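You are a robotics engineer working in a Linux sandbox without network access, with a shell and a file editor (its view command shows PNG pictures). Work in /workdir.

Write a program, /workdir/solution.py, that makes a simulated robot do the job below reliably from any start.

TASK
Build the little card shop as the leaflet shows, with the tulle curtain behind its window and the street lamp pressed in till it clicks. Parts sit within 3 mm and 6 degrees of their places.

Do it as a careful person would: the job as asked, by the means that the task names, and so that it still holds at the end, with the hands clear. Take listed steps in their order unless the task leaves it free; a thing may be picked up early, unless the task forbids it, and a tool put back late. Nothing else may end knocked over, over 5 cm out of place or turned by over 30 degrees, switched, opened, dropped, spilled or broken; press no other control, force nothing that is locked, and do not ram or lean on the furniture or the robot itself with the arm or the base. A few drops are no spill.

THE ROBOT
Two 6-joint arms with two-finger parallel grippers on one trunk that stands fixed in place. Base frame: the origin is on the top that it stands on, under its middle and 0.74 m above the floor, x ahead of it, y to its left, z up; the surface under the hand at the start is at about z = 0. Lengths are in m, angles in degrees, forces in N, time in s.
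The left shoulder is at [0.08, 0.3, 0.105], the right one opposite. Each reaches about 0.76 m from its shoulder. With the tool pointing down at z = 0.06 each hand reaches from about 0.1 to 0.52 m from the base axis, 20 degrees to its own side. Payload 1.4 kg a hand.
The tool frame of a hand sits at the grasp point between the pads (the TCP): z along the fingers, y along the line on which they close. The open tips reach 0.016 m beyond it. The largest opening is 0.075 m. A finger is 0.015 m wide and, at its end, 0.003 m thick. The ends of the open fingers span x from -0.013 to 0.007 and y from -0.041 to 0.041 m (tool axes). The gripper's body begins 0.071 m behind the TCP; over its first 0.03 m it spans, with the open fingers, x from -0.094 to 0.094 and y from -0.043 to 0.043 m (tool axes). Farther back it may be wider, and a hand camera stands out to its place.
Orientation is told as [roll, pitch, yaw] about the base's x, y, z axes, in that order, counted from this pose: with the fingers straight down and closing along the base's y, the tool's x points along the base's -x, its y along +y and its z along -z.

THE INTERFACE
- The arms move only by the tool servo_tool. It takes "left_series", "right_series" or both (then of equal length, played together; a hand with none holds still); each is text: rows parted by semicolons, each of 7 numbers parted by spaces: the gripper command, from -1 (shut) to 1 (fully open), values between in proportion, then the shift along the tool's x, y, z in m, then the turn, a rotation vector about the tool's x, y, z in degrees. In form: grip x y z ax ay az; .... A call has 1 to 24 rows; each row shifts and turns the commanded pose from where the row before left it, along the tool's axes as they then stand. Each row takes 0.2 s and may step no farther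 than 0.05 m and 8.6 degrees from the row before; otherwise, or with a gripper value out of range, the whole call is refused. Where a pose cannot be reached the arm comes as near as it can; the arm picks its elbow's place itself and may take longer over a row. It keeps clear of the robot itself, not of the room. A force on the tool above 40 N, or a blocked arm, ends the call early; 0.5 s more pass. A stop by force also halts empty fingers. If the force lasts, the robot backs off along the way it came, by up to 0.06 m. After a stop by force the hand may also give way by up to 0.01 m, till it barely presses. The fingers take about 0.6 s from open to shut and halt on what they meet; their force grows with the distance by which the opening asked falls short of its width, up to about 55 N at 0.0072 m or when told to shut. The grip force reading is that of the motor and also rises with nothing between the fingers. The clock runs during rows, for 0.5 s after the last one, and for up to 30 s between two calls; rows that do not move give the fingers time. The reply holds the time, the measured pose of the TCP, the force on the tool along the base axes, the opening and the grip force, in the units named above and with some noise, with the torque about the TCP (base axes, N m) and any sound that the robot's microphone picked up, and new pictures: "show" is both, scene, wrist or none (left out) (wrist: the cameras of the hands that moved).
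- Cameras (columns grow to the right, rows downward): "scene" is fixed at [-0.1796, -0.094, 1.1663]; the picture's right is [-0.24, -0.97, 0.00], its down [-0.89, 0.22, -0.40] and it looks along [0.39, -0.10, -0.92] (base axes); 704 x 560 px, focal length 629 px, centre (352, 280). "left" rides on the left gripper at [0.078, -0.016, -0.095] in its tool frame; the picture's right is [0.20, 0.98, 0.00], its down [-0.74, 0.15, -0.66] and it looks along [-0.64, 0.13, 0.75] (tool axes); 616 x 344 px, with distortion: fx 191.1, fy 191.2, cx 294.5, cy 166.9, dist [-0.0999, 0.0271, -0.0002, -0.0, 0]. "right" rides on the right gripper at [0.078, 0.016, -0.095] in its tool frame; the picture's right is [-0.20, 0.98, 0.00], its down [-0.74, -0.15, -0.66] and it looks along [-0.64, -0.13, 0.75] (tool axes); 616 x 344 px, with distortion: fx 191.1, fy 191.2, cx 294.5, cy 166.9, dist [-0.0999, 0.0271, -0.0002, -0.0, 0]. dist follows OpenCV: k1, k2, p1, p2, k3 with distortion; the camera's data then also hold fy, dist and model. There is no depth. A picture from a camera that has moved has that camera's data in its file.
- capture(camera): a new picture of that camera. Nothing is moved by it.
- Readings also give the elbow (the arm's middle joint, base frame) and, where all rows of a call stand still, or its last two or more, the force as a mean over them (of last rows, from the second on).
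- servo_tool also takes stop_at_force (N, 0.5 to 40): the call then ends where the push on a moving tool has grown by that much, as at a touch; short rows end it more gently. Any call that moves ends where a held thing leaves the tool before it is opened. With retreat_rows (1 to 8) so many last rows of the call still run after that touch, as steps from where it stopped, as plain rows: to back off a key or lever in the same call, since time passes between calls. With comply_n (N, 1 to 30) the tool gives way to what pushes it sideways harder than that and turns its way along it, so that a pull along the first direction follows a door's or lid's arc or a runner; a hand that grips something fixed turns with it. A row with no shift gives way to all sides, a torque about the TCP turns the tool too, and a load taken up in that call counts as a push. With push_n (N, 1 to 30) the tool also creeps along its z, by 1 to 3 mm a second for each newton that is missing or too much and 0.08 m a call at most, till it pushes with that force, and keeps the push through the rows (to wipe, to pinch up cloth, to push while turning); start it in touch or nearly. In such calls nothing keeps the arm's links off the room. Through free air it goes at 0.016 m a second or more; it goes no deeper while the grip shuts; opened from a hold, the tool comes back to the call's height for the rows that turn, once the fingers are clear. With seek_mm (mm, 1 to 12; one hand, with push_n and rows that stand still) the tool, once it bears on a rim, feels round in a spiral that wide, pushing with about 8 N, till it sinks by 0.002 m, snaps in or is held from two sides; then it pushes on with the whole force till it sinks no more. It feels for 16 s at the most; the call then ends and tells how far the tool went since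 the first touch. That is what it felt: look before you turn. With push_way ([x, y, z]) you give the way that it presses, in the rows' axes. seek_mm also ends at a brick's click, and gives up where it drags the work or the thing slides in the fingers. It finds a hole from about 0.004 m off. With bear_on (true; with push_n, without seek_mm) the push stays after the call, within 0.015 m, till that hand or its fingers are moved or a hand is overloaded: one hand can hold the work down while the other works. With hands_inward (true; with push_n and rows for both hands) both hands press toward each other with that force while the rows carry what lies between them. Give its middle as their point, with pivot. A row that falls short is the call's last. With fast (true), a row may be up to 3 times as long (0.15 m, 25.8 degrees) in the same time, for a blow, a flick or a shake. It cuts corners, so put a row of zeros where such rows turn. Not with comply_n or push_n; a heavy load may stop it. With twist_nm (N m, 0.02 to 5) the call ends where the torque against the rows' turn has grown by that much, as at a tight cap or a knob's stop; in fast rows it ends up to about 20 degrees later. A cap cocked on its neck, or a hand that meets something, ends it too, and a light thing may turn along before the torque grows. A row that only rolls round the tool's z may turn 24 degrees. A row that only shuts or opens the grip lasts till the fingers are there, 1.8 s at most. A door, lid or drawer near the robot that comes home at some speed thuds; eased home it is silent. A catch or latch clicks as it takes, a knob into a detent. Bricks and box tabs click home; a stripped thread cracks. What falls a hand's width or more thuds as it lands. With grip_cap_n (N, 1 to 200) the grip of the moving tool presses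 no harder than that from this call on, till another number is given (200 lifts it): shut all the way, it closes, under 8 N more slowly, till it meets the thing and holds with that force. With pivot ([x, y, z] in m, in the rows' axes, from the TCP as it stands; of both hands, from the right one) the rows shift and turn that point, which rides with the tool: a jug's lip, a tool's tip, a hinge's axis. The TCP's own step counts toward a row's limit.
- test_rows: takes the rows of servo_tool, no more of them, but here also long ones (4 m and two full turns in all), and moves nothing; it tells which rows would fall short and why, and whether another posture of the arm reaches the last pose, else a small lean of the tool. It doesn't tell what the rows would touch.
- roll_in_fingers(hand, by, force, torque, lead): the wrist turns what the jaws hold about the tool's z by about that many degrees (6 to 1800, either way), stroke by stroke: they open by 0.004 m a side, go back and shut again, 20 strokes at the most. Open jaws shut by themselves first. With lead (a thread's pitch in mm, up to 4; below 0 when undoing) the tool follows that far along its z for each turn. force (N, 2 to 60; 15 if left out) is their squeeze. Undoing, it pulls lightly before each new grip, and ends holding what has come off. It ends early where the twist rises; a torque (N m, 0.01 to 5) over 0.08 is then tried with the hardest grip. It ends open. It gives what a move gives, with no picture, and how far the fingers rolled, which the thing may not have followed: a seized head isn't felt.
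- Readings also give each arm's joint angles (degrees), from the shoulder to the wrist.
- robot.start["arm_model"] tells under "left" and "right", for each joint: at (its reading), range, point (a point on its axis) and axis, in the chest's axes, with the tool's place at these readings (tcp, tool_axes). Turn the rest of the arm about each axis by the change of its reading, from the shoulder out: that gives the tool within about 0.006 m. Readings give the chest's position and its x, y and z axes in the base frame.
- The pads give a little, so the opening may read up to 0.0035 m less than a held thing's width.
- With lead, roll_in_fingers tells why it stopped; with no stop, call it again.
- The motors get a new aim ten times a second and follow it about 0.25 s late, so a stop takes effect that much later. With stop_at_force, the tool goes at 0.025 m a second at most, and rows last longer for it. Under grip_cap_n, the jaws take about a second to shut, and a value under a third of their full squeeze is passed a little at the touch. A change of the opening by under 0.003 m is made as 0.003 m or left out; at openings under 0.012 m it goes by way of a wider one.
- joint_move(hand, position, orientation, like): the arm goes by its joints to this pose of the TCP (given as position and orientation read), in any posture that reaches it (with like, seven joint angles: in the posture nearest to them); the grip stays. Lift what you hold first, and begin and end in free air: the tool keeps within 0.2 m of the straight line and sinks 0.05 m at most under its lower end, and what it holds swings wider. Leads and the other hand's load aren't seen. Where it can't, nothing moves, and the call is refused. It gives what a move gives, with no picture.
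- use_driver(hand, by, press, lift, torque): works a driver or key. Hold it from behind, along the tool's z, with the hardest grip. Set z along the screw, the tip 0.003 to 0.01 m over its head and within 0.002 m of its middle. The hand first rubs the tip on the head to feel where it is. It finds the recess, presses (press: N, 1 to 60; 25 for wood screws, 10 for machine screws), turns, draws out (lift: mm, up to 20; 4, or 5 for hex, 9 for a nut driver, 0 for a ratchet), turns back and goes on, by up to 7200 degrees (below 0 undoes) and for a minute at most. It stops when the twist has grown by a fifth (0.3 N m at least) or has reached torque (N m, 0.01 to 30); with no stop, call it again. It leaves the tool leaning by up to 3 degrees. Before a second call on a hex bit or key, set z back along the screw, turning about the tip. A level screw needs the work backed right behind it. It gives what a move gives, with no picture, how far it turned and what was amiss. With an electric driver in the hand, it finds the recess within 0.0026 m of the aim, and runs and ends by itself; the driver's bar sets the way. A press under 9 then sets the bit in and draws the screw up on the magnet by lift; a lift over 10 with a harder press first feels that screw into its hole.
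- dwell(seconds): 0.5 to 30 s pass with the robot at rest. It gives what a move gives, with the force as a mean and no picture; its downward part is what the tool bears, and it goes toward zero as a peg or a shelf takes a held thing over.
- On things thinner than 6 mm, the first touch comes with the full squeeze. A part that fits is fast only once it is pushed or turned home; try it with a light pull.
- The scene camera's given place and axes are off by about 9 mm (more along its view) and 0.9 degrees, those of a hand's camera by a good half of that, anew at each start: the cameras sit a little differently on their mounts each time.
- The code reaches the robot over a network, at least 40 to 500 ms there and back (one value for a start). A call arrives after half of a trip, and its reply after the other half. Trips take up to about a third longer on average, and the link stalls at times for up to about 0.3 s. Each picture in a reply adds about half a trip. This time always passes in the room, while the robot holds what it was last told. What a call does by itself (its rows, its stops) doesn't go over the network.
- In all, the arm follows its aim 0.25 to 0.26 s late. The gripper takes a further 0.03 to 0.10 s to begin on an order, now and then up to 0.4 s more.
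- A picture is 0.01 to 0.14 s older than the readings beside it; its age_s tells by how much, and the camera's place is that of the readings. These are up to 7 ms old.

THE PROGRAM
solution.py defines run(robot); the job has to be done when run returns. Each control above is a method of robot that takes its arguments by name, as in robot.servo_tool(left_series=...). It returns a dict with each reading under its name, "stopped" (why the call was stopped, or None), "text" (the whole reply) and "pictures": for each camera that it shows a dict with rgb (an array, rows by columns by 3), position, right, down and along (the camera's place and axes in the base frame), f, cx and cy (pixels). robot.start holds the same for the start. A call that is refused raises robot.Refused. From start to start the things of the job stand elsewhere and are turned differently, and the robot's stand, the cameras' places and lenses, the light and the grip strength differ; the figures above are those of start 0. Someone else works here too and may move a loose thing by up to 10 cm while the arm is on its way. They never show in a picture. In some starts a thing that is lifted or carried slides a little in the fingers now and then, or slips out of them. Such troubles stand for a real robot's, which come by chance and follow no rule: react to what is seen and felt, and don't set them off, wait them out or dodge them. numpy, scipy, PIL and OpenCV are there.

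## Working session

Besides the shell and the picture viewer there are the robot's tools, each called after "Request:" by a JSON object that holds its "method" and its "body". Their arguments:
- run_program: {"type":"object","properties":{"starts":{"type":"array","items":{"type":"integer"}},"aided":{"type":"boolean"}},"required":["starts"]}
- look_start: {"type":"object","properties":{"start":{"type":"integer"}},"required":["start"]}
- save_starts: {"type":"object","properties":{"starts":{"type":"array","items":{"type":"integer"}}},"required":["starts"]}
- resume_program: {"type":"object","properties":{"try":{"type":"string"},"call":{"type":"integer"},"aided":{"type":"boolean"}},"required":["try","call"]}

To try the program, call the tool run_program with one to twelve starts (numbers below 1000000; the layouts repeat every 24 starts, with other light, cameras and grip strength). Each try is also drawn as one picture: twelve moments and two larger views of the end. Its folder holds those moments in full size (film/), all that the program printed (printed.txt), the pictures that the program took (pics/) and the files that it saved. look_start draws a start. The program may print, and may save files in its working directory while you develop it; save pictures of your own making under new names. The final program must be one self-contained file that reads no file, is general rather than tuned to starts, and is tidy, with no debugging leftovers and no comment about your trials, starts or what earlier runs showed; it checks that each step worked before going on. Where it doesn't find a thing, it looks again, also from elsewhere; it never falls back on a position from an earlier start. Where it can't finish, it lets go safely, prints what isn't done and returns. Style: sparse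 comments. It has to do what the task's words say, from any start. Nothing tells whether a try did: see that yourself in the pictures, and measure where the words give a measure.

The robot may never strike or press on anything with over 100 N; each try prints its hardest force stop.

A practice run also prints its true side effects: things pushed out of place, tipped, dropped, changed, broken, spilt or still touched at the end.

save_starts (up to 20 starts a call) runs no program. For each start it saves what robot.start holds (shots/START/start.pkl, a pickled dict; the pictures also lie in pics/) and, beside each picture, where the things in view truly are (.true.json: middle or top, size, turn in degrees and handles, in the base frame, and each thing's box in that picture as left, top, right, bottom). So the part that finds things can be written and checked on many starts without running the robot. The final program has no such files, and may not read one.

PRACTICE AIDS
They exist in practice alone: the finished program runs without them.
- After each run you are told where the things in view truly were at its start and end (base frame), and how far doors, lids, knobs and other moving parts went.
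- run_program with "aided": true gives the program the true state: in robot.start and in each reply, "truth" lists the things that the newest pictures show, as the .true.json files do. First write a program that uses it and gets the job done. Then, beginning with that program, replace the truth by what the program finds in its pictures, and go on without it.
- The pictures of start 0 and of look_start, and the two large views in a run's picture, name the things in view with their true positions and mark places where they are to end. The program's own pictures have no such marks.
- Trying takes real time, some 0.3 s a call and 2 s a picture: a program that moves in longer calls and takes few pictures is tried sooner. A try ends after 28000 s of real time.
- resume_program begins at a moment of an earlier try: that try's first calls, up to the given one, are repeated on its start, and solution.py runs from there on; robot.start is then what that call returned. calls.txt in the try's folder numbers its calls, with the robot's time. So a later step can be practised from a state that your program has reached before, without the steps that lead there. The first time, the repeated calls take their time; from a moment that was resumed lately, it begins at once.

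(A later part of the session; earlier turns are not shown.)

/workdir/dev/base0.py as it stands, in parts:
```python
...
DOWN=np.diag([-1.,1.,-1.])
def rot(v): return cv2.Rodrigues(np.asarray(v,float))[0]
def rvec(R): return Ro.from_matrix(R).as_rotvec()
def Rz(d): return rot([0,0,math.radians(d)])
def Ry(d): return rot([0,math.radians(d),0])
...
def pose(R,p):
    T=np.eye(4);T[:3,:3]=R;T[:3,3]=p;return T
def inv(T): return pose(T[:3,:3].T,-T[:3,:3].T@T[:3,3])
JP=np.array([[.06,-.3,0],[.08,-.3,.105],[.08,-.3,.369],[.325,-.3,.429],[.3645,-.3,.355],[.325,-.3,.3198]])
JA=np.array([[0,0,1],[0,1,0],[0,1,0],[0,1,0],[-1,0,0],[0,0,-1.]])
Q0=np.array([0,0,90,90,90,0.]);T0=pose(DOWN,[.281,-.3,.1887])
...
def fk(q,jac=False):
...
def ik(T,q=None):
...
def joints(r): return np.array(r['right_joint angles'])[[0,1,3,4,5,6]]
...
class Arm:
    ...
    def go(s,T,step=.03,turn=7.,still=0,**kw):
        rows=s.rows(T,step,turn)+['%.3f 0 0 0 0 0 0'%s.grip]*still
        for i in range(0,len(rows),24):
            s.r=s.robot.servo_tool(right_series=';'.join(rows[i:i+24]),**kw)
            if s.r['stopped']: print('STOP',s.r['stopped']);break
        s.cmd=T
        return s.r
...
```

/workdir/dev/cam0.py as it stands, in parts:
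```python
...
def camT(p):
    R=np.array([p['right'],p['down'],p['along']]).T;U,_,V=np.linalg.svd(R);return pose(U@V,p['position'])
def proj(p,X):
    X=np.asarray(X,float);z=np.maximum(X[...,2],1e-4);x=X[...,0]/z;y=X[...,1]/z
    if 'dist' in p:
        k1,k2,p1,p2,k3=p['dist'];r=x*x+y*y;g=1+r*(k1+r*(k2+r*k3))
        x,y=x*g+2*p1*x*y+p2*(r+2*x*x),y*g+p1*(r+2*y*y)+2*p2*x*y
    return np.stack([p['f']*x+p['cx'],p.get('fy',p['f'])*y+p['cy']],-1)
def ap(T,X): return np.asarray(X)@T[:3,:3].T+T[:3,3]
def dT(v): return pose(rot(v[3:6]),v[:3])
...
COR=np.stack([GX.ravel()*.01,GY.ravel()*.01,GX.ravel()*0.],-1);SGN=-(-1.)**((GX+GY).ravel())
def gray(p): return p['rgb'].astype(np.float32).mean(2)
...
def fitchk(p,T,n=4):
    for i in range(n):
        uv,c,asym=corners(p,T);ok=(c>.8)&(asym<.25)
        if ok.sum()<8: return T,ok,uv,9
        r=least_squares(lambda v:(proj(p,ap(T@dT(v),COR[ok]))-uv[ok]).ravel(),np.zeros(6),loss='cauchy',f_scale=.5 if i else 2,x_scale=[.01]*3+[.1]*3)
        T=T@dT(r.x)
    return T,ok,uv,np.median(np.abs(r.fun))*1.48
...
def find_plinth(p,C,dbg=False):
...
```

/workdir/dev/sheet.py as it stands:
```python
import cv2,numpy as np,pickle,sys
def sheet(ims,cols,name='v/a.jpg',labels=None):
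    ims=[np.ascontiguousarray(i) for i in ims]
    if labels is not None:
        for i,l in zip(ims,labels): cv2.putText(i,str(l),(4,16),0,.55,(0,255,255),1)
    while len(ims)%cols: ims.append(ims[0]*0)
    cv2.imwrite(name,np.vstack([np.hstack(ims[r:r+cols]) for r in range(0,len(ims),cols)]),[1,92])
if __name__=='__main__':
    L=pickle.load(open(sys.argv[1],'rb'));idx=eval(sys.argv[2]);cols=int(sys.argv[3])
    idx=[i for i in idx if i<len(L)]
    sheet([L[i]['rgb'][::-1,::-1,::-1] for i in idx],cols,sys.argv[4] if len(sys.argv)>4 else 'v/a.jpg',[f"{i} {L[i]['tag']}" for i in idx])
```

```bash
cd /workdir; cat > t6.py <<'E'
import sys;sys.path.insert(0,'dev')
from cam0 import *
np.set_printoptions(precision=2)
D,M=pickle.load(open('v/D.pkl','rb'))
MASS=[(1.3,1,[.08,-.3,.24]),(.9,2,[.2,-.3,.41]),(.45,3,[.35,-.3,.39]),(.4,4,[.325,-.3,.345]),(.7,5,[.322,-.3,.275])]
def grav(q):
    T=np.eye(4);ps=[];ax=[];Ts=[]
    for j in range(6):
        ps.append(T[:3,:3]@JP[j]+T[:3,3]);ax.append(T[:3,:3]@JA[j])
        R=rot(JA[j]*math.radians(q[j]-Q0[j]));T=T@pose(R,JP[j]-R@JP[j]);Ts.append(T)
    t=np.zeros(6)
    for m,l,c in MASS:
        c=ap(Ts[l],c)
        for j in range(l+1): t[j]+=np.cross(c-ps[j],[0,0,-9.81*m])@ax[j]
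    return t
for r in D:
    L=D[r]
    s=np.ones(6)*0;prev=None;bl=None
    for d in L:
        if prev is not None: d['dq']=d['qp']-prev
        else: d['dq']=np.zeros(6)
        prev=d['qp'];d['g']=grav(d['qp'])
    X=np.array([(d['qc']-d['qp']) for d in L[50:]]);S=np.array([np.sign(d['dq'])*(np.abs(d['dq'])>2) for d in L[50:]])
    print(r)
    for j in range(6): print(' lag',j,[ (X[S[:,j]==s,j].mean().round(2),X[S[:,j]==s,j].std().round(2)) for s in (1,-1)])
    G=[d for d in L if 'Tp' in d and d['ok'].sum()>60 and d['marg']>25]
    W0=camT(G[0])@G[0]['Tp'];yaw=np.degrees(np.arctan2(W0[1,0],W0[0,0]))
    def model(v,d,use):
        dq=v[9:15]+use[0]*v[15:21]*d['g']+use[1]*v[21:27]*np.clip(d['dq']/.5,-1,1)
        C=fk(d['qp']+dq)@M@dT(v[3:9]*[.001,.001,.001,.01745,.01745,.01745]);W=pose(Rz(yaw+v[2]),[W0[0,3]+v[0]/1000,W0[1,3]+v[1]/1000,.017])
        return C,W
    def res(v,use,GG):
        o=[]
        for d in GG:
            C,W=model(v,d,use);E=(W@inv(d['Tp'])@inv(M))@inv(C@inv(M));Tt=C@inv(M)
            o.append(np.r_[(ap(E,Tt[:3,3])-Tt[:3,3])*1000,np.degrees(rvec(E[:3,:3]))*3])
        return np.r_[np.ravel(o),v*.02]
    GG=[d for d in G if d['tag']=='rand']
    for use in [(0,0),(1,0),(1,1)]:
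        f=least_squares(res,np.zeros(27),args=(use,GG));e=f.fun[:-27].reshape(-1,6);v=f.x
        print(use,len(GG),'rms mm',e[:,:3].std(0),'deg',e[:,3:].std(0)/3,'\n   W',v[:3],'cam',v[3:9],'off',v[9:15],'flex',v[15:21],'bl',v[21:27])
    print(np.ptp([d['g'] for d in GG],axis=0),np.mean([d['g'] for d in GG],axis=0))
    if r=='006_start7':
        C,W=model(v,G[0],use)
        for d in L[:50]:
            qt=ik(W@inv(d['Tp'])@inv(M@dT(v[3:9]*[.001,.001,.001,.01745,.01745,.01745])),d['qp'])[0]
            print(d['qp']-L[0]['qp'],qt-d['qp'])
E
python3 t6.py
```

```text
006_start2
 lag 0 [(np.float64(0.18), np.float64(0.09)), (np.float64(-0.17), np.float64(0.16))]
 lag 1 [(np.float64(0.4), np.float64(0.26)), (np.float64(-0.46), np.float64(0.2))]
 lag 2 [(np.float64(0.22), np.float64(0.18)), (np.float64(-0.62), np.float64(0.27))]
 lag 3 [(np.float64(0.49), np.float64(0.14)), (np.float64(-0.06), np.float64(0.11))]
 lag 4 [(np.float64(0.14), np.float64(0.16)), (np.float64(-0.42), np.float64(0.16))]
 lag 5 [(np.float64(0.3), np.float64(0.2)), (np.float64(-0.19), np.float64(0.15))]
(0, 0) 37 rms mm [0.63 0.54 0.67] deg [0.15 0.16 0.15] 
   W [-5.68  1.87  2.57] cam [ 0.03  6.11 -6.53 -0.35  0.19 -0.16] off [ 1.82 -0.44  0.99  1.28  1.38 -0.29] flex [0. 0. 0. 0. 0. 0.] bl [0. 0. 0. 0. 0. 0.]
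(1, 0) 37 rms mm [0.36 0.51 0.65] deg [0.14 0.12 0.15] 
   W [-5.77  1.95  2.58] cam [ 0.02  5.6  -5.94 -0.37  0.17 -0.17] off [ 1.85 -0.52  1.8   1.22  1.36 -0.28] flex [ 0.    0.02 -0.19  1.02  0.11  8.45] bl [0. 0. 0. 0. 0. 0.]
(1, 1) 37 rms mm [0.39 0.27 0.62] deg [0.13 0.12 0.07] 
   W [-5.27  1.68  2.53] cam [ 0.02  5.97 -6.16 -0.36  0.17 -0.18] off [ 1.79 -0.52  1.96  1.11  1.36 -0.25] flex [-0.    0.03 -0.22  0.98  0.05 -4.51] bl [-0.12 -0.06 -0.01 -0.01 -0.03 -0.03]
[0.   4.21 0.54 0.66 0.38 0.01] [ 0.    4.76  5.13  0.25 -0.02  0.  ]
006_start7
 lag 0 [(np.float64(0.27), np.float64(0.17)), (np.float64(-0.07), np.float64(0.14))]
 lag 1 [(np.float64(0.4), np.float64(0.18)), (np.float64(-0.39), np.float64(0.23))]
 lag 2 [(np.float64(0.51), np.float64(0.21)), (np.float64(-0.23), np.float64(0.23))]
 lag 3 [(np.float64(0.02), np.float64(0.2)), (np.float64(-0.42), np.float64(0.1))]
 lag 4 [(np.float64(0.56), np.float64(0.11)), (np.float64(-0.32), np.float64(0.15))]
 lag 5 [(np.float64(0.43), np.float64(0.19)), (np.float64(-0.28), np.float64(0.15))]
(0, 0) 37 rms mm [0.32 0.47 0.26] deg [0.1  0.13 0.18] 
   W [ 9.3  -5.53  3.77] cam [ -1.32   2.17 -11.11  -0.37   0.53  -0.71] off [-0.01 -0.15 -0.13 -1.73 -0.41 -2.84] flex [0. 0. 0. 0. 0. 0.] bl [0. 0. 0. 0. 0. 0.]
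(1, 0) 37 rms mm [0.32 0.47 0.25] deg [0.11 0.12 0.18] 
   W [ 9.5  -5.62  3.77] cam [ -1.31   1.67 -10.65  -0.37   0.52  -0.72] off [-0.01 -0.04 -0.89 -1.59 -0.41 -2.86] flex [-0.   -0.01  0.1   0.1   0.21 14.31] bl [0. 0. 0. 0. 0. 0.]
(1, 1) 37 rms mm [0.27 0.25 0.24] deg [0.1  0.12 0.05] 
   W [ 9.91 -5.82  3.77] cam [ -1.31   2.19 -11.04  -0.38   0.55  -0.75] off [-0.05  0.01 -0.74 -1.74 -0.42 -2.83] flex [ 0.   -0.    0.09  0.1   0.06 -5.03] bl [-0.12 -0.03 -0.01 -0.01 -0.04 -0.07]
[0.   6.66 0.44 0.48 0.43 0.01] [ 0.    5.24  5.17  0.3  -0.04  0.  ]
[0. 0. 0. 0. 0. 0.] [ 0.1   0.02 -0.34 -1.82 -0.47 -2.75]
[0. 0. 0. 0. 0. 0.] [ 0.09  0.01 -0.33 -1.83 -0.48 -2.76]
[ 0.14 -0.07  0.1   0.23  0.62  0.13] [-0.09 -0.06 -0.26 -1.96 -0.53 -2.85]
[0.13 0.02 0.02 0.51 0.64 0.11] [-0.05 -0.17 -0.16 -1.94 -0.52 -2.78]
[0.17 0.01 0.01 0.56 0.74 0.13] [-0.08 -0.2  -0.12 -2.01 -0.5  -2.79]
[0.52 0.   0.01 0.56 1.32 0.42] [-0.11 -0.17 -0.14 -2.   -0.52 -2.8 ]
[0.52 0.   0.01 0.56 1.32 0.42] [-0.11 -0.17 -0.14 -2.   -0.52 -2.8 ]
[ 0.67  0.17 -0.26  1.09  1.48  0.86] [-0.15 -0.09 -0.21 -1.94 -0.5  -2.83]
[ 0.67  0.17 -0.26  1.09  1.47  0.86] [-0.16 -0.1  -0.19 -1.96 -0.51 -2.85]
[ 1.11  0.37 -0.36  1.35  2.03  1.15] [-0.18 -0.12 -0.2  -1.96 -0.52 -2.88]
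[ 1.1   0.33 -0.42  1.55  2.04  1.16] [-0.14 -0.08 -0.22 -2.   -0.53 -2.82]
[ 1.1   0.33 -0.42  1.55  2.04  1.16] [-0.13 -0.11 -0.19 -2.03 -0.52 -2.81]
[ 1.1   0.33 -0.42  1.55  2.04  1.16] [-0.13 -0.09 -0.21 -2.01 -0.53 -2.81]
[ 1.06  0.29 -0.33  1.1   1.97  1.15] [-0.07 -0.02 -0.34 -1.83 -0.43 -2.78]
[ 1.06  0.3  -0.33  1.1   1.97  1.16] [-0.06 -0.01 -0.35 -1.82 -0.42 -2.78]
[ 0.76  0.28 -0.29  0.86  1.69  0.94] [ 0.13 -0.04 -0.3  -1.83 -0.37 -2.78]
[ 0.76  0.28 -0.29  0.87  1.7   0.94] [ 0.14 -0.06 -0.28 -1.85 -0.37 -2.77]
[ 0.66  0.27 -0.25  0.69  1.51  0.93] [ 0.14 -0.12 -0.18 -1.93 -0.38 -2.81]
[ 0.48  0.17 -0.14  0.64  1.37  0.36] [ 0.13 -0.1  -0.2  -1.9  -0.37 -2.81]
[ 0.39  0.11 -0.07  0.61  1.23  0.38] [ 0.15 -0.11 -0.19 -1.9  -0.34 -2.77]
[-0.03  0.08 -0.01  0.61  0.63  0.1 ] [ 0.1  -0.07 -0.25 -1.89 -0.39 -2.82]
[-0.07 -0.56  0.61  0.08  0.53 -0.3 ] [ 0.1  -0.15 -0.15 -1.95 -0.38 -2.81]
[-0.11 -0.46  0.48 -0.09  0.53 -0.34] [ 0.14 -0.22 -0.06 -1.94 -0.36 -2.77]
[-0.11 -0.46  0.48 -0.09  0.53 -0.34] [ 0.14 -0.19 -0.09 -1.91 -0.35 -2.76]
[-0.65 -0.73  0.94 -0.37 -0.27 -1.01] [ 0.15 -0.13 -0.15 -1.91 -0.35 -2.77]
[-0.65 -0.72  0.94 -0.37 -0.25 -1.  ] [ 0.14 -0.14 -0.14 -1.92 -0.37 -2.78]
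[-0.65 -0.72  0.94 -0.37 -0.25 -1.  ] [ 0.14 -0.14 -0.15 -1.91 -0.37 -2.79]
[-0.79 -1.07  1.2  -0.79 -0.57 -1.36] [ 0.12 -0.16 -0.1  -1.91 -0.39 -2.81]
[-1.18 -1.12  1.3  -0.85 -1.11 -2.1 ] [ 0.13 -0.03 -0.29 -1.79 -0.42 -2.83]
[-1.18 -1.19  1.38 -0.86 -1.15 -2.12] [ 0.13 -0.07 -0.25 -1.82 -0.39 -2.81]
[-1.3  -1.51  1.63 -1.25 -1.33 -2.2 ] [ 0.13 -0.03 -0.26 -1.79 -0.36 -2.79]
[-1.3  -1.51  1.63 -1.25 -1.33 -2.2 ] [ 0.13 -0.05 -0.25 -1.79 -0.36 -2.8 ]
[-1.21 -1.49  1.6  -1.07 -1.27 -2.17] [ 0.04 -0.06 -0.24 -1.85 -0.43 -2.83]
[-1.21 -1.49  1.6  -1.07 -1.27 -2.17] [ 0.04 -0.04 -0.26 -1.84 -0.43 -2.83]
[-1.17 -1.53  1.71 -1.03 -1.05 -1.94] [ 0.02 -0.09 -0.26 -1.93 -0.41 -2.89]
[-1.08 -1.55  1.73 -1.05 -1.01 -1.96] [-0.09 -0.11 -0.24 -1.9  -0.47 -2.86]
[-1.03 -1.34  1.15 -0.3  -0.78 -1.62] [-0.14 -0.26 -0.03 -2.02 -0.5  -2.82]
[-0.9  -1.37  1.18 -0.34 -0.62 -1.63] [-0.15 -0.25 -0.04 -1.99 -0.51 -2.82]
[-0.67 -1.36  1.17 -0.34 -0.62 -1.44] [-0.19 -0.21 -0.09 -1.95 -0.52 -2.88]
[-0.49 -1.13  1.07 -0.09 -0.35 -1.04] [-0.15 -0.12 -0.24 -1.9  -0.5  -2.83]
[-0.49 -1.13  1.07 -0.09 -0.36 -1.04] [-0.15 -0.12 -0.24 -1.9  -0.5  -2.84]
[-0.07 -0.81  0.81  0.13  0.3  -0.38] [-0.22 -0.16 -0.17 -1.89 -0.59 -2.83]
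[-0.04 -0.82  0.8   0.16  0.28 -0.35] [-0.17 -0.15 -0.17 -1.92 -0.53 -2.87]
[ 0.34 -0.35  0.35  0.5   0.88 -0.12] [-0.13 -0.13 -0.16 -1.97 -0.53 -2.84]
[ 0.35 -0.39  0.43  0.44  0.94  0.25] [-0.12 -0.11 -0.23 -1.92 -0.49 -2.82]
[ 0.35 -0.39  0.43  0.43  0.94  0.25] [-0.12 -0.09 -0.25 -1.9  -0.49 -2.82]
[ 0.8  -0.06 -0.05  0.98  1.53  0.5 ] [-0.16 -0.14 -0.15 -2.   -0.51 -2.85]
[ 0.78 -0.08  0.07  0.87  1.56  0.86] [-0.12 -0.04 -0.34 -1.85 -0.48 -2.8 ]
[ 0.78 -0.08  0.07  0.88  1.55  0.86] [-0.13 -0.05 -0.34 -1.85 -0.49 -2.8 ]
[  3.63  -4.35  -0.04 -13.42   7.14   1.08] [-0.21  0.05 -0.31 -1.67 -0.54 -2.81]
006_start19
 lag 0 [(np.float64(0.25), np.float64(0.12)), (np.float64(-0.09), np.float64(0.16))]
 lag 1 [(np.float64(0.55), np.float64(0.2)), (np.float64(-0.27), np.float64(0.21))]
 lag 2 [(np.float64(0.19), np.float64(0.22)), (np.float64(-0.78), np.float64(0.3))]
 lag 3 [(np.float64(0.48), np.float64(0.2)), (np.float64(-0.03), np.float64(0.19))]
 lag 4 [(np.float64(0.4), np.float64(0.18)), (np.float64(-0.24), np.float64(0.15))]
 lag 5 [(np.float64(0.48), np.float64(0.19)), (np.float64(-0.22), np.float64(0.16))]
(0, 0) 36 rms mm [0.38 0.51 0.49] deg [0.18 0.12 0.17] 
   W [14.97 -7.65  3.01] cam [-1.16  1.34 -3.26  0.05 -0.16  0.07] off [ 0.89 -0.22  0.07 -2.51  0.52 -2.12] flex [0. 0. 0. 0. 0. 0.] bl [0. 0. 0. 0. 0. 0.]
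(1, 0) 36 rms mm [0.38 0.51 0.49] deg [0.17 0.13 0.17] 
   W [15.14 -7.7   3.01] cam [-1.18  1.47 -3.49  0.03 -0.16  0.07] off [ 0.89 -0.08  0.65 -2.62  0.51 -2.13] flex [-0.   -0.02 -0.11  0.21 -0.35  2.57] bl [0. 0. 0. 0. 0. 0.]
(1, 1) 36 rms mm [0.34 0.38 0.48] deg [0.17 0.12 0.05] 
   W [15.47 -7.87  3.01] cam [-1.15  1.74 -3.58  0.03 -0.14  0.06] off [ 0.87 -0.14  0.67 -2.67  0.51 -2.11] flex [ -0.     0.01  -0.11   0.15  -0.27 -11.87] bl [-0.11 -0.04  0.01 -0.02 -0.   -0.07]
[0.   4.5  0.5  0.56 0.42 0.01] [ 0.    4.9   5.16  0.27 -0.04  0.  ]
```

```bash
cd /workdir; cat > dev/e4.py <<'E'
MOUNT=np.array([[-0.20277, -0.73895, -0.64252, 0.07671], [0.97923, -0.15286, -0.13323, 0.0164], [0.00023, -0.65619, 0.7546, -0.09386], [0.0, 0.0, 0.0, 1.0]])
def run(robot):
    a=Arm(robot);rng=np.random.default_rng(1)
    T=pose(Ry(-3)@DOWN,[.30,-.36,.15]);a.go(T,still=3)
    q0,m=ik(T);rec=[]
    def path(Ps,tag,**kw):
        rows=[]
        for P in Ps: rows+=a.rows(P,.045,8);a.cmd=P
        a.r=robot.servo_tool(right_series=';'.join(rows),**kw)
        p=robot.capture(camera='right')['pictures']['right']
        rec.append(dict(tag=tag,cmd=a.cmd,cam={k:v for k,v in p.items() if k!='rgb'},r={k:v for k,v in a.r.items() if k.startswith('right') or k in 'tt'}))
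    e=np.eye(6)
    for i in range(24): path([fk(q0+e[0]*(.3+.05*i))],'j1')
    for i in range(16): path([fk(q0+e[0]*1.45+e[5]*(.5+.05*i))],'j6')
    for i in range(24): path([pose(T[:3,:3],T[:3,3]-[0,0,.003+.0003*i])],'z')
    F=np.array([.2,.45,.42,.27,.4,.33])
    for k in range(12):
        qt=q0+rng.uniform(-.6,.6,6)
        path([fk(qt+F*A*(-1)**i) for i,A in enumerate(np.linspace(3,.6,22))]+[fk(qt)],'dither')
    for k in range(12):
        qt=q0+rng.uniform(-.6,.6,6)
        path([fk(qt+F*A*(-1)**(i//2)) for i,A in enumerate(np.linspace(2.2,.6,22))]+[fk(qt)],'dither2')
    for k in range(10):
        qt=q0+rng.uniform(-.3,.3,6)
        path([fk(qt+3*np.array([1,-1,-1,1,1,1])*s) for s in [1,1,1]+list(np.linspace(1,0,16))],'slow')
    for k in range(10):
        qt=q0+rng.uniform(-.3,.3,6)
        path([fk(qt+3*np.array([1,-1,-1,1,1,1])*s) for s in [1,1,1]+list(np.linspace(1,0,3))],'quick')
    for k in range(8):
        path([fk(q0+3*np.array([1,-1,-1,1,1,1])*s) for s in [1,1,1]+list(np.linspace(1,0,8))],'same')
    pickle.dump(rec,open('log.pkl','wb'))
E
cat dev/base0.py dev/e4.py > solution.py
```

```text
(no output)
```

Request:
{"method": "run_program", "body": {"starts": [7,9]}}

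```text
start 7: the program ran to its end; ended at 287 s after 233 calls; force stops 0; side effects: none; picture: runs/007_start7/film.png
truly, at the start (base frame, m): shop plinth middle [0.277, -0.409, 0.051], turned -91.0 degrees; striped rear wall middle [0.441, -0.2, 0.048], turned -90.0 degrees; short side wall middle [0.273, -0.24, 0.048], turned -90.0 degrees; short side wall middle [0.329, -0.16, 0.048], turned -90.0 degrees; shop front wall middle [0.385, -0.2, 0.048], turned -90.0 degrees; tulle curtain middle [0.217, -0.24, 0.045], turned -90.0 degrees; arched gate middle [0.215, -0.15, 0.04], turned -90.0 degrees; little dress form middle [0.254, -0.595, 0.035], turned 125.0 degrees; little shop counter middle [0.142, -0.502, 0.017], turned -58.0 degrees; little rose pot middle [0.352, -0.561, 0.016], turned -112.0 degrees; little rose pot middle [0.399, -0.486, 0.016], turned -54.0 degrees; lattice roof middle [0.365, -0.708, 0.023], turned -90.0 degrees; roof sign middle [0.271, -0.155, 0.024], turned -90.0 degrees; brick chimney middle [0.058, -0.53, 0.017], turned 61.0 degrees; little street lamp middle [0.219, -0.68, 0.038], turned 113.0 degrees; blue house page middle [0.37, 0.245, 0.005], turned -92.0 degrees
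truly, at the end (base frame, m): shop plinth middle [0.267, -0.438, 0.051], turned -91.0 degrees; striped rear wall middle [0.441, -0.2, 0.048], turned -90.0 degrees; short side wall middle [0.273, -0.24, 0.048], turned -90.0 degrees; short side wall middle [0.329, -0.16, 0.048], turned -90.0 degrees; shop front wall middle [0.385, -0.2, 0.048], turned -90.0 degrees; tulle curtain middle [0.217, -0.24, 0.045], turned -90.0 degrees; arched gate middle [0.215, -0.15, 0.04], turned -90.0 degrees; little dress form middle [0.254, -0.595, 0.035], turned 125.0 degrees; little shop counter middle [0.142, -0.502, 0.017], turned -58.0 degrees; little rose pot middle [0.352, -0.561, 0.016], turned -112.0 degrees; little rose pot middle [0.399, -0.486, 0.016], turned -54.0 degrees; lattice roof middle [0.365, -0.708, 0.023], turned -90.0 degrees; roof sign middle [0.271, -0.155, 0.024], turned -90.0 degrees; brick chimney middle [0.058, -0.53, 0.017], turned 61.0 degrees; little street lamp middle [0.219, -0.68, 0.038], turned 113.0 degrees; blue house page middle [0.37, 0.245, 0.005], turned -92.0 degrees

start 9: the program ran to its end; ended at 307 s after 233 calls; force stops 0; side effects: none; picture: runs/007_start9/film.png
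truly, at the start (base frame, m): shop plinth middle [0.214, -0.43, 0.051], turned 85.0 degrees; striped rear wall middle [0.422, -0.192, 0.048], turned -83.0 degrees; short side wall middle [0.26, -0.251, 0.048], turned -83.0 degrees; short side wall middle [0.306, -0.165, 0.048], turned -83.0 degrees; shop front wall middle [0.367, -0.199, 0.048], turned -83.0 degrees; tulle curtain middle [0.204, -0.258, 0.045], turned -83.0 degrees; arched gate middle [0.193, -0.168, 0.04], turned -83.0 degrees; little dress form middle [0.432, -0.353, 0.035], turned 96.0 degrees; little shop counter middle [0.253, -0.611, 0.017], turned 20.0 degrees; little rose pot middle [0.388, -0.504, 0.016], turned 126.0 degrees; little rose pot middle [0.193, -0.672, 0.016], turned -58.0 degrees; lattice roof middle [0.377, -0.656, 0.023], turned 96.0 degrees; roof sign middle [0.249, -0.167, 0.024], turned -83.0 degrees; brick chimney middle [0.106, -0.619, 0.017], turned 105.0 degrees; little street lamp middle [0.237, -0.72, 0.038], turned 117.0 degrees; blue house page middle [0.37, 0.245, 0.005], turned -92.0 degrees
truly, at the end (base frame, m): shop plinth middle [0.214, -0.43, 0.051], turned 85.0 degrees; striped rear wall middle [0.422, -0.192, 0.048], turned -83.0 degrees; short side wall middle [0.26, -0.251, 0.048], turned -83.0 degrees; short side wall middle [0.306, -0.165, 0.048], turned -83.0 degrees; shop front wall middle [0.367, -0.199, 0.048], turned -83.0 degrees; arched gate middle [0.193, -0.168, 0.04], turned -83.0 degrees; little dress form middle [0.432, -0.353, 0.035], turned 96.0 degrees; little shop counter middle [0.253, -0.611, 0.017], turned 20.0 degrees; little rose pot middle [0.388, -0.504, 0.016], turned 126.0 degrees; little rose pot middle [0.193,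 -0.672, 0.016], turned -58.0 degrees; lattice roof middle [0.377, -0.656, 0.023], turned 96.0 degrees; roof sign middle [0.249, -0.167, 0.024], turned -83.0 degrees; brick chimney middle [0.106, -0.619, 0.017], turned 105.0 degrees; little street lamp middle [0.237, -0.72, 0.038], turned 117.0 degrees; blue house page middle [0.37, 0.245, 0.005], turned -92.0 degrees; scrapbook leaflet middle [0.579, 0.38, 0.133], turned -90.0 degrees
```

```bash
cd /workdir; cat > t7.py <<'E'
import sys;sys.path.insert(0,'dev')
from cam0 import *
np.set_printoptions(precision=2)
D,M=pickle.load(open('v/D.pkl','rb'))
for n,run in enumerate(sys.argv[1:]):
    L=pickle.load(open(f'runs/{run}/log.pkl','rb'))
    for d in L:
        q=joints(d['r']);d['T']=camT(d['cam'])@inv(M);d['qp']=ik(d['T'],q)[0];d['qc']=ik(d['cmd'],q)[0]
    for tag in dict.fromkeys(d['tag'] for d in L):
        G=[d for d in L if d['tag']==tag];print(run,tag)
        if tag in('j1','j6','z'):
            if n==0:
                for d in G: print(d['qc']-G[0]['qc'],d['qp']-G[0]['qp'],(d['T'][:3,3]-G[0]['T'][:3,3])*1000)
        else:
            E=np.array([np.r_[d['qc']-d['qp'],(d['cmd'][:3,3]-d['T'][:3,3])*1000] for d in G]);print(E.mean(0),'\n',E.std(0))
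E
python3 t7.py 007_start7 007_start9
```

```text
007_start7 j1
[0. 0. 0. 0. 0. 0.] [0. 0. 0. 0. 0. 0.] [0. 0. 0.]
[ 0.05  0.   -0.    0.    0.   -0.  ] [-0.02  0.    0.02 -0.02 -0.01 -0.02] [-0.   -0.08 -0.1 ]
[ 0.1  0.  -0.   0.   0.  -0. ] [-0.08  0.01  0.01 -0.02 -0.01 -0.04] [-0.01 -0.35 -0.1 ]
[ 0.15  0.   -0.    0.    0.   -0.  ] [-0.08  0.01  0.01 -0.02 -0.01 -0.04] [-0.01 -0.35 -0.1 ]
[ 0.2  0.  -0.   0.   0.  -0. ] [-0.08  0.01  0.01 -0.02 -0.01 -0.04] [-0.01 -0.35 -0.1 ]
[ 0.25  0.   -0.    0.    0.   -0.  ] [-0.28 -0.23  0.09 -0.11 -0.24 -0.47] [-0.18 -0.88  0.47]
[ 0.3  0.  -0.   0.   0.  -0. ] [-0.1  -0.2   0.05  0.02 -0.15 -0.44] [-0.46 -0.25  0.59]
[ 0.35  0.   -0.    0.    0.   -0.  ] [-0.1  -0.2   0.05  0.02 -0.15 -0.44] [-0.46 -0.25  0.59]
[ 0.4  0.  -0.   0.   0.  -0. ] [-0.01 -0.14  0.01 -0.01 -0.16 -0.39] [-0.02  0.12  0.51]
[ 0.45  0.   -0.    0.    0.   -0.  ] [-0.01 -0.14  0.01 -0.01 -0.16 -0.39] [-0.02  0.12  0.51]
[ 0.5  0.  -0.   0.   0.  -0. ] [ 0.19 -0.19  0.09 -0.02 -0.16 -0.4 ] [-0.09  1.02  0.38]
[ 0.55  0.   -0.    0.    0.   -0.  ] [ 0.19 -0.19  0.09 -0.02 -0.16 -0.4 ] [-0.09  1.02  0.38]
[ 0.6  0.  -0.   0.   0.  -0. ] [ 0.19 -0.19  0.09 -0.02 -0.16 -0.4 ] [-0.09  1.02  0.38]
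[ 0.65  0.   -0.    0.    0.   -0.  ] [ 0.19 -0.19  0.09 -0.02 -0.16 -0.4 ] [-0.09  1.02  0.38]
[ 0.7  0.  -0.   0.   0.  -0. ] [ 0.45 -0.19  0.1  -0.01 -0.14 -0.42] [0.04 2.1  0.35]
[ 0.75  0.   -0.    0.    0.   -0.  ] [ 0.45 -0.19  0.1  -0.01 -0.14 -0.42] [0.04 2.09 0.35]
[ 0.8  0.  -0.   0.   0.  -0. ] [ 0.48 -0.2   0.11 -0.01 -0.15 -0.41] [0.05 2.24 0.35]
[ 0.85  0.   -0.    0.    0.   -0.  ] [ 0.48 -0.2   0.11 -0.01 -0.15 -0.41] [0.05 2.24 0.35]
[ 0.9  0.  -0.   0.   0.  -0. ] [ 0.48 -0.2   0.11 -0.01 -0.15 -0.41] [0.05 2.24 0.35]
[ 0.95  0.   -0.    0.    0.   -0.  ] [ 0.48 -0.2   0.11 -0.01 -0.15 -0.41] [0.05 2.24 0.35]
[ 1.  0. -0.  0.  0. -0.] [ 0.7  -0.16  0.05  0.02 -0.15 -0.37] [0.37 3.2  0.42]
[ 1.05  0.   -0.    0.    0.   -0.  ] [ 0.7  -0.16  0.05  0.03 -0.15 -0.37] [0.36 3.2  0.41]
[ 1.1  0.  -0.   0.   0.  -0. ] [ 0.78 -0.17  0.08 -0.   -0.15 -0.46] [0.42 3.43 0.33]
[ 1.15  0.   -0.    0.    0.   -0.  ] [ 0.78 -0.17  0.08 -0.   -0.15 -0.46] [0.42 3.43 0.33]
007_start7 j6
[0. 0. 0. 0. 0. 0.] [0. 0. 0. 0. 0. 0.] [0. 0. 0.]
[-0.    0.   -0.    0.   -0.    0.05] [0. 0. 0. 0. 0. 0.] [0. 0. 0.]
[-0.   0.  -0.   0.  -0.   0.1] [0. 0. 0. 0. 0. 0.] [0. 0. 0.]
[-0.    0.   -0.    0.   -0.    0.15] [0. 0. 0. 0. 0. 0.] [0. 0. 0.]
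[ 0.  -0.   0.  -0.   0.   0.2] [-0.02  0.   -0.03  0.02 -0.02  0.36] [0.02 0.21 0.11]
[ 0.   -0.    0.   -0.    0.    0.25] [-0.02  0.   -0.03  0.02 -0.02  0.35] [0.02 0.22 0.11]
[ 0.  -0.   0.  -0.   0.   0.3] [-0.02  0.   -0.03  0.02 -0.02  0.35] [0.02 0.22 0.11]
[-0.    0.   -0.    0.    0.    0.35] [-0.01 -0.01 -0.01  0.07 -0.02  0.36] [-0.27  0.35  0.12]
[-0.   0.  -0.   0.  -0.   0.4] [-0.01 -0.01 -0.01  0.07 -0.02  0.36] [-0.27  0.35  0.12]
[-0.    0.   -0.    0.   -0.    0.45] [-0.01 -0.01 -0.01  0.07 -0.02  0.36] [-0.27  0.35  0.12]
[-0.   0.  -0.   0.  -0.   0.5] [-0.01 -0.01 -0.01  0.07 -0.02  0.36] [-0.27  0.35  0.12]
[-0.    0.   -0.    0.   -0.    0.55] [-0.01 -0.01 -0.01  0.07 -0.02  0.36] [-0.27  0.35  0.12]
[-0.   0.  -0.   0.  -0.   0.6] [-0.01 -0.01 -0.01  0.07 -0.02  0.36] [-0.27  0.35  0.12]
[-0.    0.   -0.    0.   -0.    0.65] [-0.01 -0.01 -0.01  0.07 -0.02  0.36] [-0.27  0.35  0.12]
[-0.   0.  -0.   0.  -0.   0.7] [-0.01 -0.01 -0.01  0.07 -0.02  0.36] [-0.27  0.35  0.12]
[-0.    0.   -0.    0.   -0.    0.75] [-0.01 -0.03  0.01  0.06  0.    0.66] [-0.34  0.5   0.13]
007_start7 z
[0. 0. 0. 0. 0. 0.] [0. 0. 0. 0. 0. 0.] [0. 0. 0.]
[-0.   -0.01  0.07 -0.07  0.   -0.  ] [ 0.01  0.01 -0.    0.01 -0.   -0.01] [-0.03  0.03 -0.03]
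[-0.   -0.01  0.15 -0.14  0.   -0.  ] [ 0.01  0.01 -0.    0.01 -0.   -0.01] [-0.03  0.03 -0.03]
[ 0.   -0.02  0.22 -0.21  0.    0.  ] [-0.01  0.01  0.06 -0.12 -0.   -0.02] [ 0.29 -0.1  -0.32]
[-0.   -0.02  0.29 -0.27  0.   -0.  ] [-0.01  0.01  0.06 -0.12 -0.   -0.02] [ 0.29 -0.1  -0.32]
[-0.   -0.03  0.37 -0.34  0.   -0.  ] [-0.01  0.01  0.06 -0.12 -0.   -0.02] [ 0.29 -0.1  -0.32]
[-0.   -0.03  0.44 -0.41  0.   -0.  ] [ 0.    0.02  0.04 -0.17  0.   -0.01] [ 0.56 -0.11 -0.35]
[-0.   -0.04  0.51 -0.48 -0.   -0.  ] [ 0.    0.02  0.04 -0.17 -0.   -0.01] [ 0.56 -0.11 -0.35]
[-0.   -0.04  0.59 -0.55 -0.   -0.  ] [ 0.    0.02  0.04 -0.17 -0.   -0.01] [ 0.56 -0.11 -0.35]
[-0.   -0.04  0.66 -0.62  0.    0.  ] [ 0.01  0.04  0.48 -0.42  0.   -0.  ] [-0.06  0.05 -2.25]
[-0.   -0.05  0.73 -0.68  0.   -0.  ] [ 0.01  0.04  0.48 -0.43  0.   -0.  ] [-0.04  0.05 -2.23]
[-0.   -0.05  0.81 -0.75  0.   -0.  ] [ 0.01  0.04  0.48 -0.43  0.   -0.  ] [-0.04  0.05 -2.23]
[-0.   -0.06  0.88 -0.82  0.   -0.  ] [ 0.01  0.04  0.48 -0.43  0.   -0.  ] [-0.04  0.05 -2.23]
[-0.   -0.06  0.95 -0.89  0.   -0.  ] [-0.01  0.06  0.57 -0.65 -0.   -0.03] [ 0.54 -0.19 -2.76]
[-0.   -0.07  1.02 -0.96 -0.   -0.  ] [-0.01  0.06  0.57 -0.65 -0.   -0.03] [ 0.54 -0.19 -2.76]
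[-0.   -0.07  1.1  -1.03 -0.   -0.  ] [-0.    0.06  0.56 -0.75 -0.   -0.01] [ 1.01 -0.22 -2.81]
[ 0.   -0.07  1.17 -1.09  0.    0.  ] [-0.01  0.06  0.93 -0.97 -0.   -0.03] [ 0.47 -0.16 -4.33]
[ 0.   -0.08  1.24 -1.16  0.    0.  ] [ 0.    0.06  0.99 -1.13 -0.   -0.02] [ 0.92 -0.19 -4.7 ]
[ 0.   -0.08  1.31 -1.23  0.    0.  ] [ 0.    0.06  0.99 -1.13 -0.   -0.02] [ 0.92 -0.19 -4.7 ]
[ 0.   -0.09  1.39 -1.3  -0.    0.  ] [ 0.    0.06  0.99 -1.13 -0.   -0.02] [ 0.92 -0.19 -4.7 ]
[-0.   -0.09  1.46 -1.37 -0.   -0.  ] [-0.    0.02  1.07 -1.24 -0.01 -0.01] [ 1.03 -0.22 -4.88]
[-0.   -0.09  1.53 -1.44 -0.   -0.  ] [-0.    0.02  1.07 -1.24 -0.01 -0.01] [ 1.03 -0.22 -4.88]
[-0.   -0.1   1.6  -1.51 -0.   -0.  ] [-0.    0.02  1.07 -1.24 -0.01 -0.01] [ 1.03 -0.22 -4.88]
[-0.   -0.1   1.67 -1.57 -0.   -0.  ] [ 0.    0.01  1.27 -1.46 -0.02 -0.02] [ 1.18 -0.19 -5.74]
007_start7 dither
[ 0.07 -0.47  0.53 -0.19  0.01  0.11 -1.46  0.69 -0.27] 
 [0.09 0.1  0.13 0.11 0.06 0.11 0.46 0.38 0.58]
007_start7 dither2
[-0.17 -0.47  0.37 -0.12 -0.2  -0.04 -1.33  0.06  0.35] 
 [0.11 0.12 0.18 0.11 0.11 0.14 0.38 0.46 0.69]
007_start7 slow
[-0.4   0.11  0.99 -0.49 -0.66 -0.45 -1.54  0.18 -4.63] 
 [0.16 0.14 0.2  0.19 0.17 0.16 0.48 0.47 0.86]
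007_start7 quick
[-0.38  0.12  1.27 -0.82 -0.61 -0.38 -1.21  0.1  -5.92] 
 [0.14 0.2  0.14 0.12 0.13 0.15 0.6  0.63 0.56]
007_start7 same
[-0.42  0.21  1.09 -0.61 -0.7  -0.42 -1.31  0.19 -5.46] 
 [0.08 0.13 0.17 0.1  0.1  0.07 0.47 0.45 0.64]
007_start9 j1
007_start9 j6
007_start9 z
007_start9 dither
[-0.02 -0.33  0.31 -0.   -0.05 -0.1  -1.38  0.28  0.14] 
 [0.08 0.1  0.09 0.11 0.1  0.08 0.38 0.39 0.3 ]
007_start9 dither2
[-0.26 -0.4   0.34  0.01 -0.22 -0.25 -1.76 -0.3   0.25] 
 [0.13 0.09 0.17 0.08 0.07 0.14 0.51 0.6  0.63]
007_start9 slow
[-0.68  0.3   0.83 -0.35 -0.88 -0.74 -1.53 -0.61 -4.74] 
 [0.1  0.13 0.15 0.21 0.13 0.14 0.5  0.52 0.85]
007_start9 quick
[-0.43  0.33  1.01 -0.58 -0.68 -0.45 -1.08  0.03 -5.61] 
 [0.15 0.15 0.24 0.22 0.14 0.19 0.38 0.54 0.71]
007_start9 same
[-0.49  0.3   0.9  -0.46 -0.73 -0.48 -1.24 -0.12 -5.02] 
 [0.14 0.12 0.17 0.14 0.08 0.17 0.3  0.51 0.55]
```

```bash
cd /workdir; cat > t8.py <<'E'
import sys;sys.path.insert(0,'dev')
from cam0 import *
V=[]
for run in ['006_start2','006_start7','006_start19']:
    L=pickle.load(open(f'runs/{run}/log.pkl','rb'));D=pickle.load(open(f'v/{run}.pkl','rb'))
    for i,(p,d) in enumerate(zip(L,D)):
        if 'Tp' in d and d['ok'].sum()>60 and d['marg']>20 and (i>=50 or i==0): V.append((p,d['Tp'],d))
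L=pickle.load(open('runs/005_start2/log.pkl','rb'))
for p in L[2:17]:
    T,ok,uv,e=fitchk(p,find_plinth(p,camT(p))[0]);V.append((p,T,dict(ok=ok,uv=uv)))
pickle.dump(V,open('v/V.pkl','wb'))
ob=[(COR[d['ok']]).astype(np.float32) for p,T,d in V];im=[d['uv'][d['ok']].astype(np.float32) for p,T,d in V]
for k,(p,T,d) in enumerate(V):
    g=np.linalg.norm(proj(p,ap(T,ob[k]))-im[k],axis=1)<.35;ob[k]=ob[k][g];im[k]=im[k][g]
for sl in [slice(0,38),slice(38,75),slice(75,112),slice(0,None)]:
    K=np.array([[191.1,0,294.5],[0,191.2,166.9],[0,0,1]]);r=cv2.calibrateCameraExtended(ob[sl],im[sl],(616,344),K,p['dist'].copy(),flags=cv2.CALIB_USE_INTRINSIC_GUESS|cv2.CALIB_FIX_K3)
    print(r[0],r[1][[0,1,0,1],[0,1,2,2]],r[2].ravel(),r[5].ravel()[:4])
def stack(x0,x1,y0,y1,res,z,VV=V):
    S=[]
    for p,T,d in VV:
        X,Y=np.meshgrid(np.arange(x0,x1,res)+res/2,np.arange(y1,y0,-res)-res/2)
        Xc=ap(T,np.stack([X,Y,X*0+z],-1));uv=proj(p,Xc).astype(np.float32)
        g=cv2.remap(gray(p),uv[...,0],uv[...,1],cv2.INTER_CUBIC,borderValue=np.nan)
        S.append(g)
    return np.array(S)
import warnings;warnings.simplefilter('ignore')
out=[]
for z in [.083,.084,.085,.086,.087,.088]:
    row=[]
    for cx,cy in [(-.072,.06),(.072,.06),(-.072,-.02),(.072,-.02)]:
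        S=stack(cx-.015,cx+.015,cy-.015,cy+.015,.0001,z);row.append(np.nan_to_num(np.nanmedian(S,0))[:300,:300])
    out.append(np.vstack(row))
cv2.imwrite('v/a.jpg',np.clip(np.hstack(out),0,255).astype(np.uint8))
S=stack(-.11,.11,-.09,.09,.00015,0);cv2.imwrite('v/b.png',np.clip(np.nan_to_num(np.nanmedian(S,0)),0,255).astype(np.uint8))
E
python3 t8.py
```

```text
bash:  1788 Killed                     python3 t8.py
```

View /workdir/v/a.jpg

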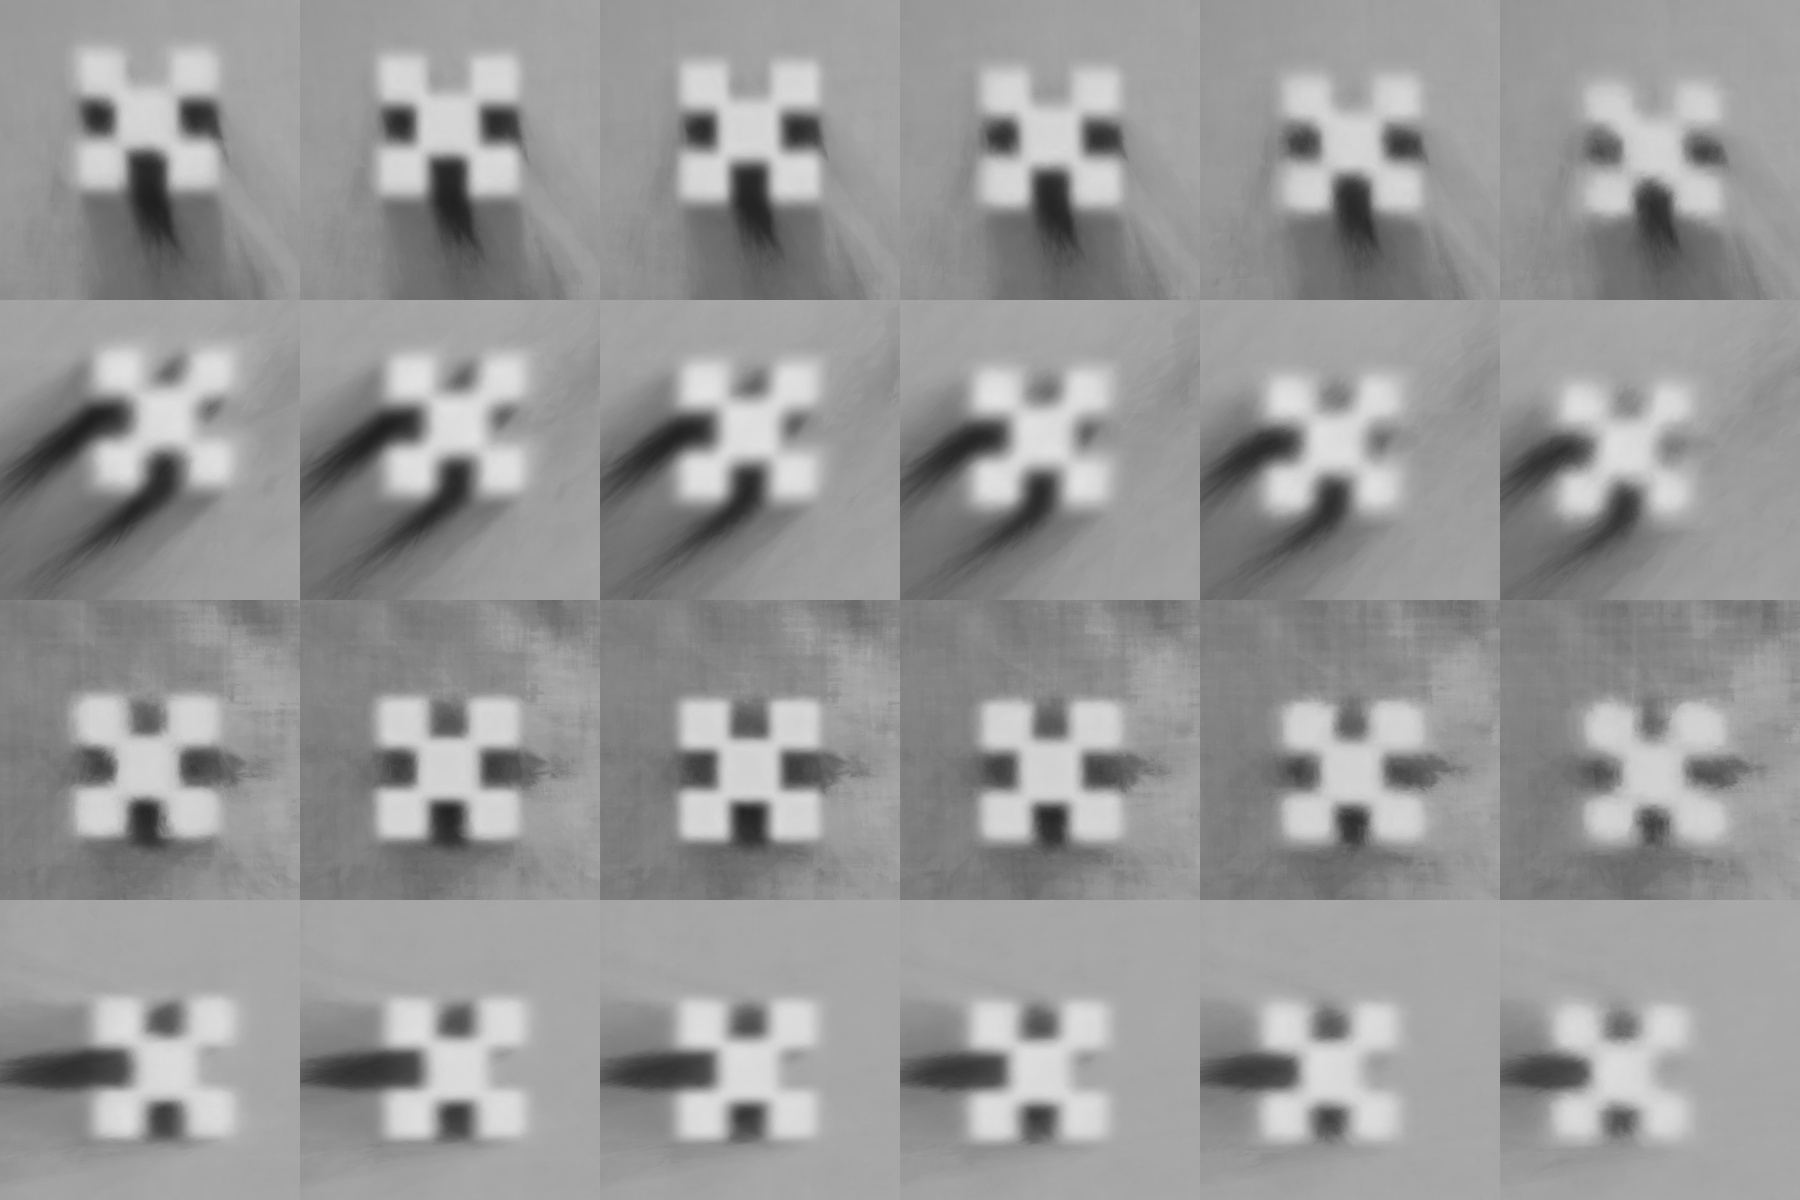

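```bash
cd /workdir; cat > t9.py <<'E'
import sys;sys.path.insert(0,'dev')
from cam0 import *
V=pickle.load(open('v/V.pkl','rb'))
ob=[(COR[d['ok']]).astype(np.float32) for p,T,d in V];im=[d['uv'][d['ok']].astype(np.float32) for p,T,d in V]
for k,(p,T,d) in enumerate(V):
    g=np.linalg.norm(proj(p,ap(T,ob[k]))-im[k],axis=1)<.35;ob[k]=ob[k][g];im[k]=im[k][g]
for sl in [slice(0,38),slice(38,75),slice(75,112)]:
    K=np.array([[191.1,0,294.5],[0,191.2,166.9],[0,0,1]]);r=cv2.calibrateCameraExtended(ob[sl],im[sl],(616,344),K,p['dist'].copy(),flags=cv2.CALIB_USE_INTRINSIC_GUESS|cv2.CALIB_FIX_K3)
    print(r[0],r[1][[0,1,0,1],[0,1,2,2]],r[2].ravel(),r[5].ravel()[:4],flush=True)
def stack(x0,x1,y0,y1,res,z,VV=V):
    S=[]
    X,Y=np.meshgrid(np.arange(x0,x1-1e-9,res)+res/2,np.arange(y1,y0+1e-9,-res)-res/2)
    for p,T,d in VV:
        Xc=ap(T,np.stack([X,Y,X*0+z],-1));uv=proj(p,Xc).astype(np.float32)
        S.append(cv2.remap(gray(p)**2.2,uv[...,0],uv[...,1],cv2.INTER_CUBIC,borderValue=np.nan))
    return np.nan_to_num(np.nanmedian(np.array(S),0)).clip(0)**(1/2.2)
import warnings;warnings.simplefilter('ignore')
def tile(cx,cy,w,h,z=0):
    a=stack(cx-w,cx+w,cy-h,cy+h,.0001,z);a=cv2.cvtColor(cv2.resize(a.clip(0,255).astype(np.uint8),None,fx=2,fy=2),cv2.COLOR_GRAY2BGR)
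    H,W=a.shape[:2]
    for k in range(-40,41):
        L=14 if k%5==0 else 6
        cv2.line(a,(W//2+k*20,H//2-L),(W//2+k*20,H//2+L),(0,0,255),1);cv2.line(a,(W//2-L,H//2+k*20),(W//2+L,H//2+k*20),(0,0,255),1)
    return a
A=np.hstack([tile(-.034,.034,.024,.014),tile(.026,.014,.014,.014)])
B=np.hstack([tile(.0255,-.0075,.038,.005)]);C=np.hstack([tile(-.038,-.039,.038,.005)])
Dd=np.hstack([tile(.006,-.058,.013,.013),tile(.046,-.058,.013,.013),tile(-.08,-.06,.012,.013)])
cv2.imwrite('v/a.jpg',np.vstack([A,B,C,Dd]))
E
python3 t9.py
```

```text
0.10724775474266926 [191.0888 191.053  294.762  166.7345] [-0.0996  0.0272  0.0003  0.0007  0.    ] [0.1972 0.1337 0.1257 0.3923]
0.08157815397195255 [191.4017 191.5843 294.3091 166.7231] [-0.0996  0.0273  0.0003  0.0003  0.    ] [0.1408 0.1083 0.108  0.2649]
0.08779626628437921 [191.6827 191.7687 294.4322 167.0612] [-0.0996  0.0274  0.0002  0.0004  0.    ] [0.1464 0.112  0.1116 0.2778]
```

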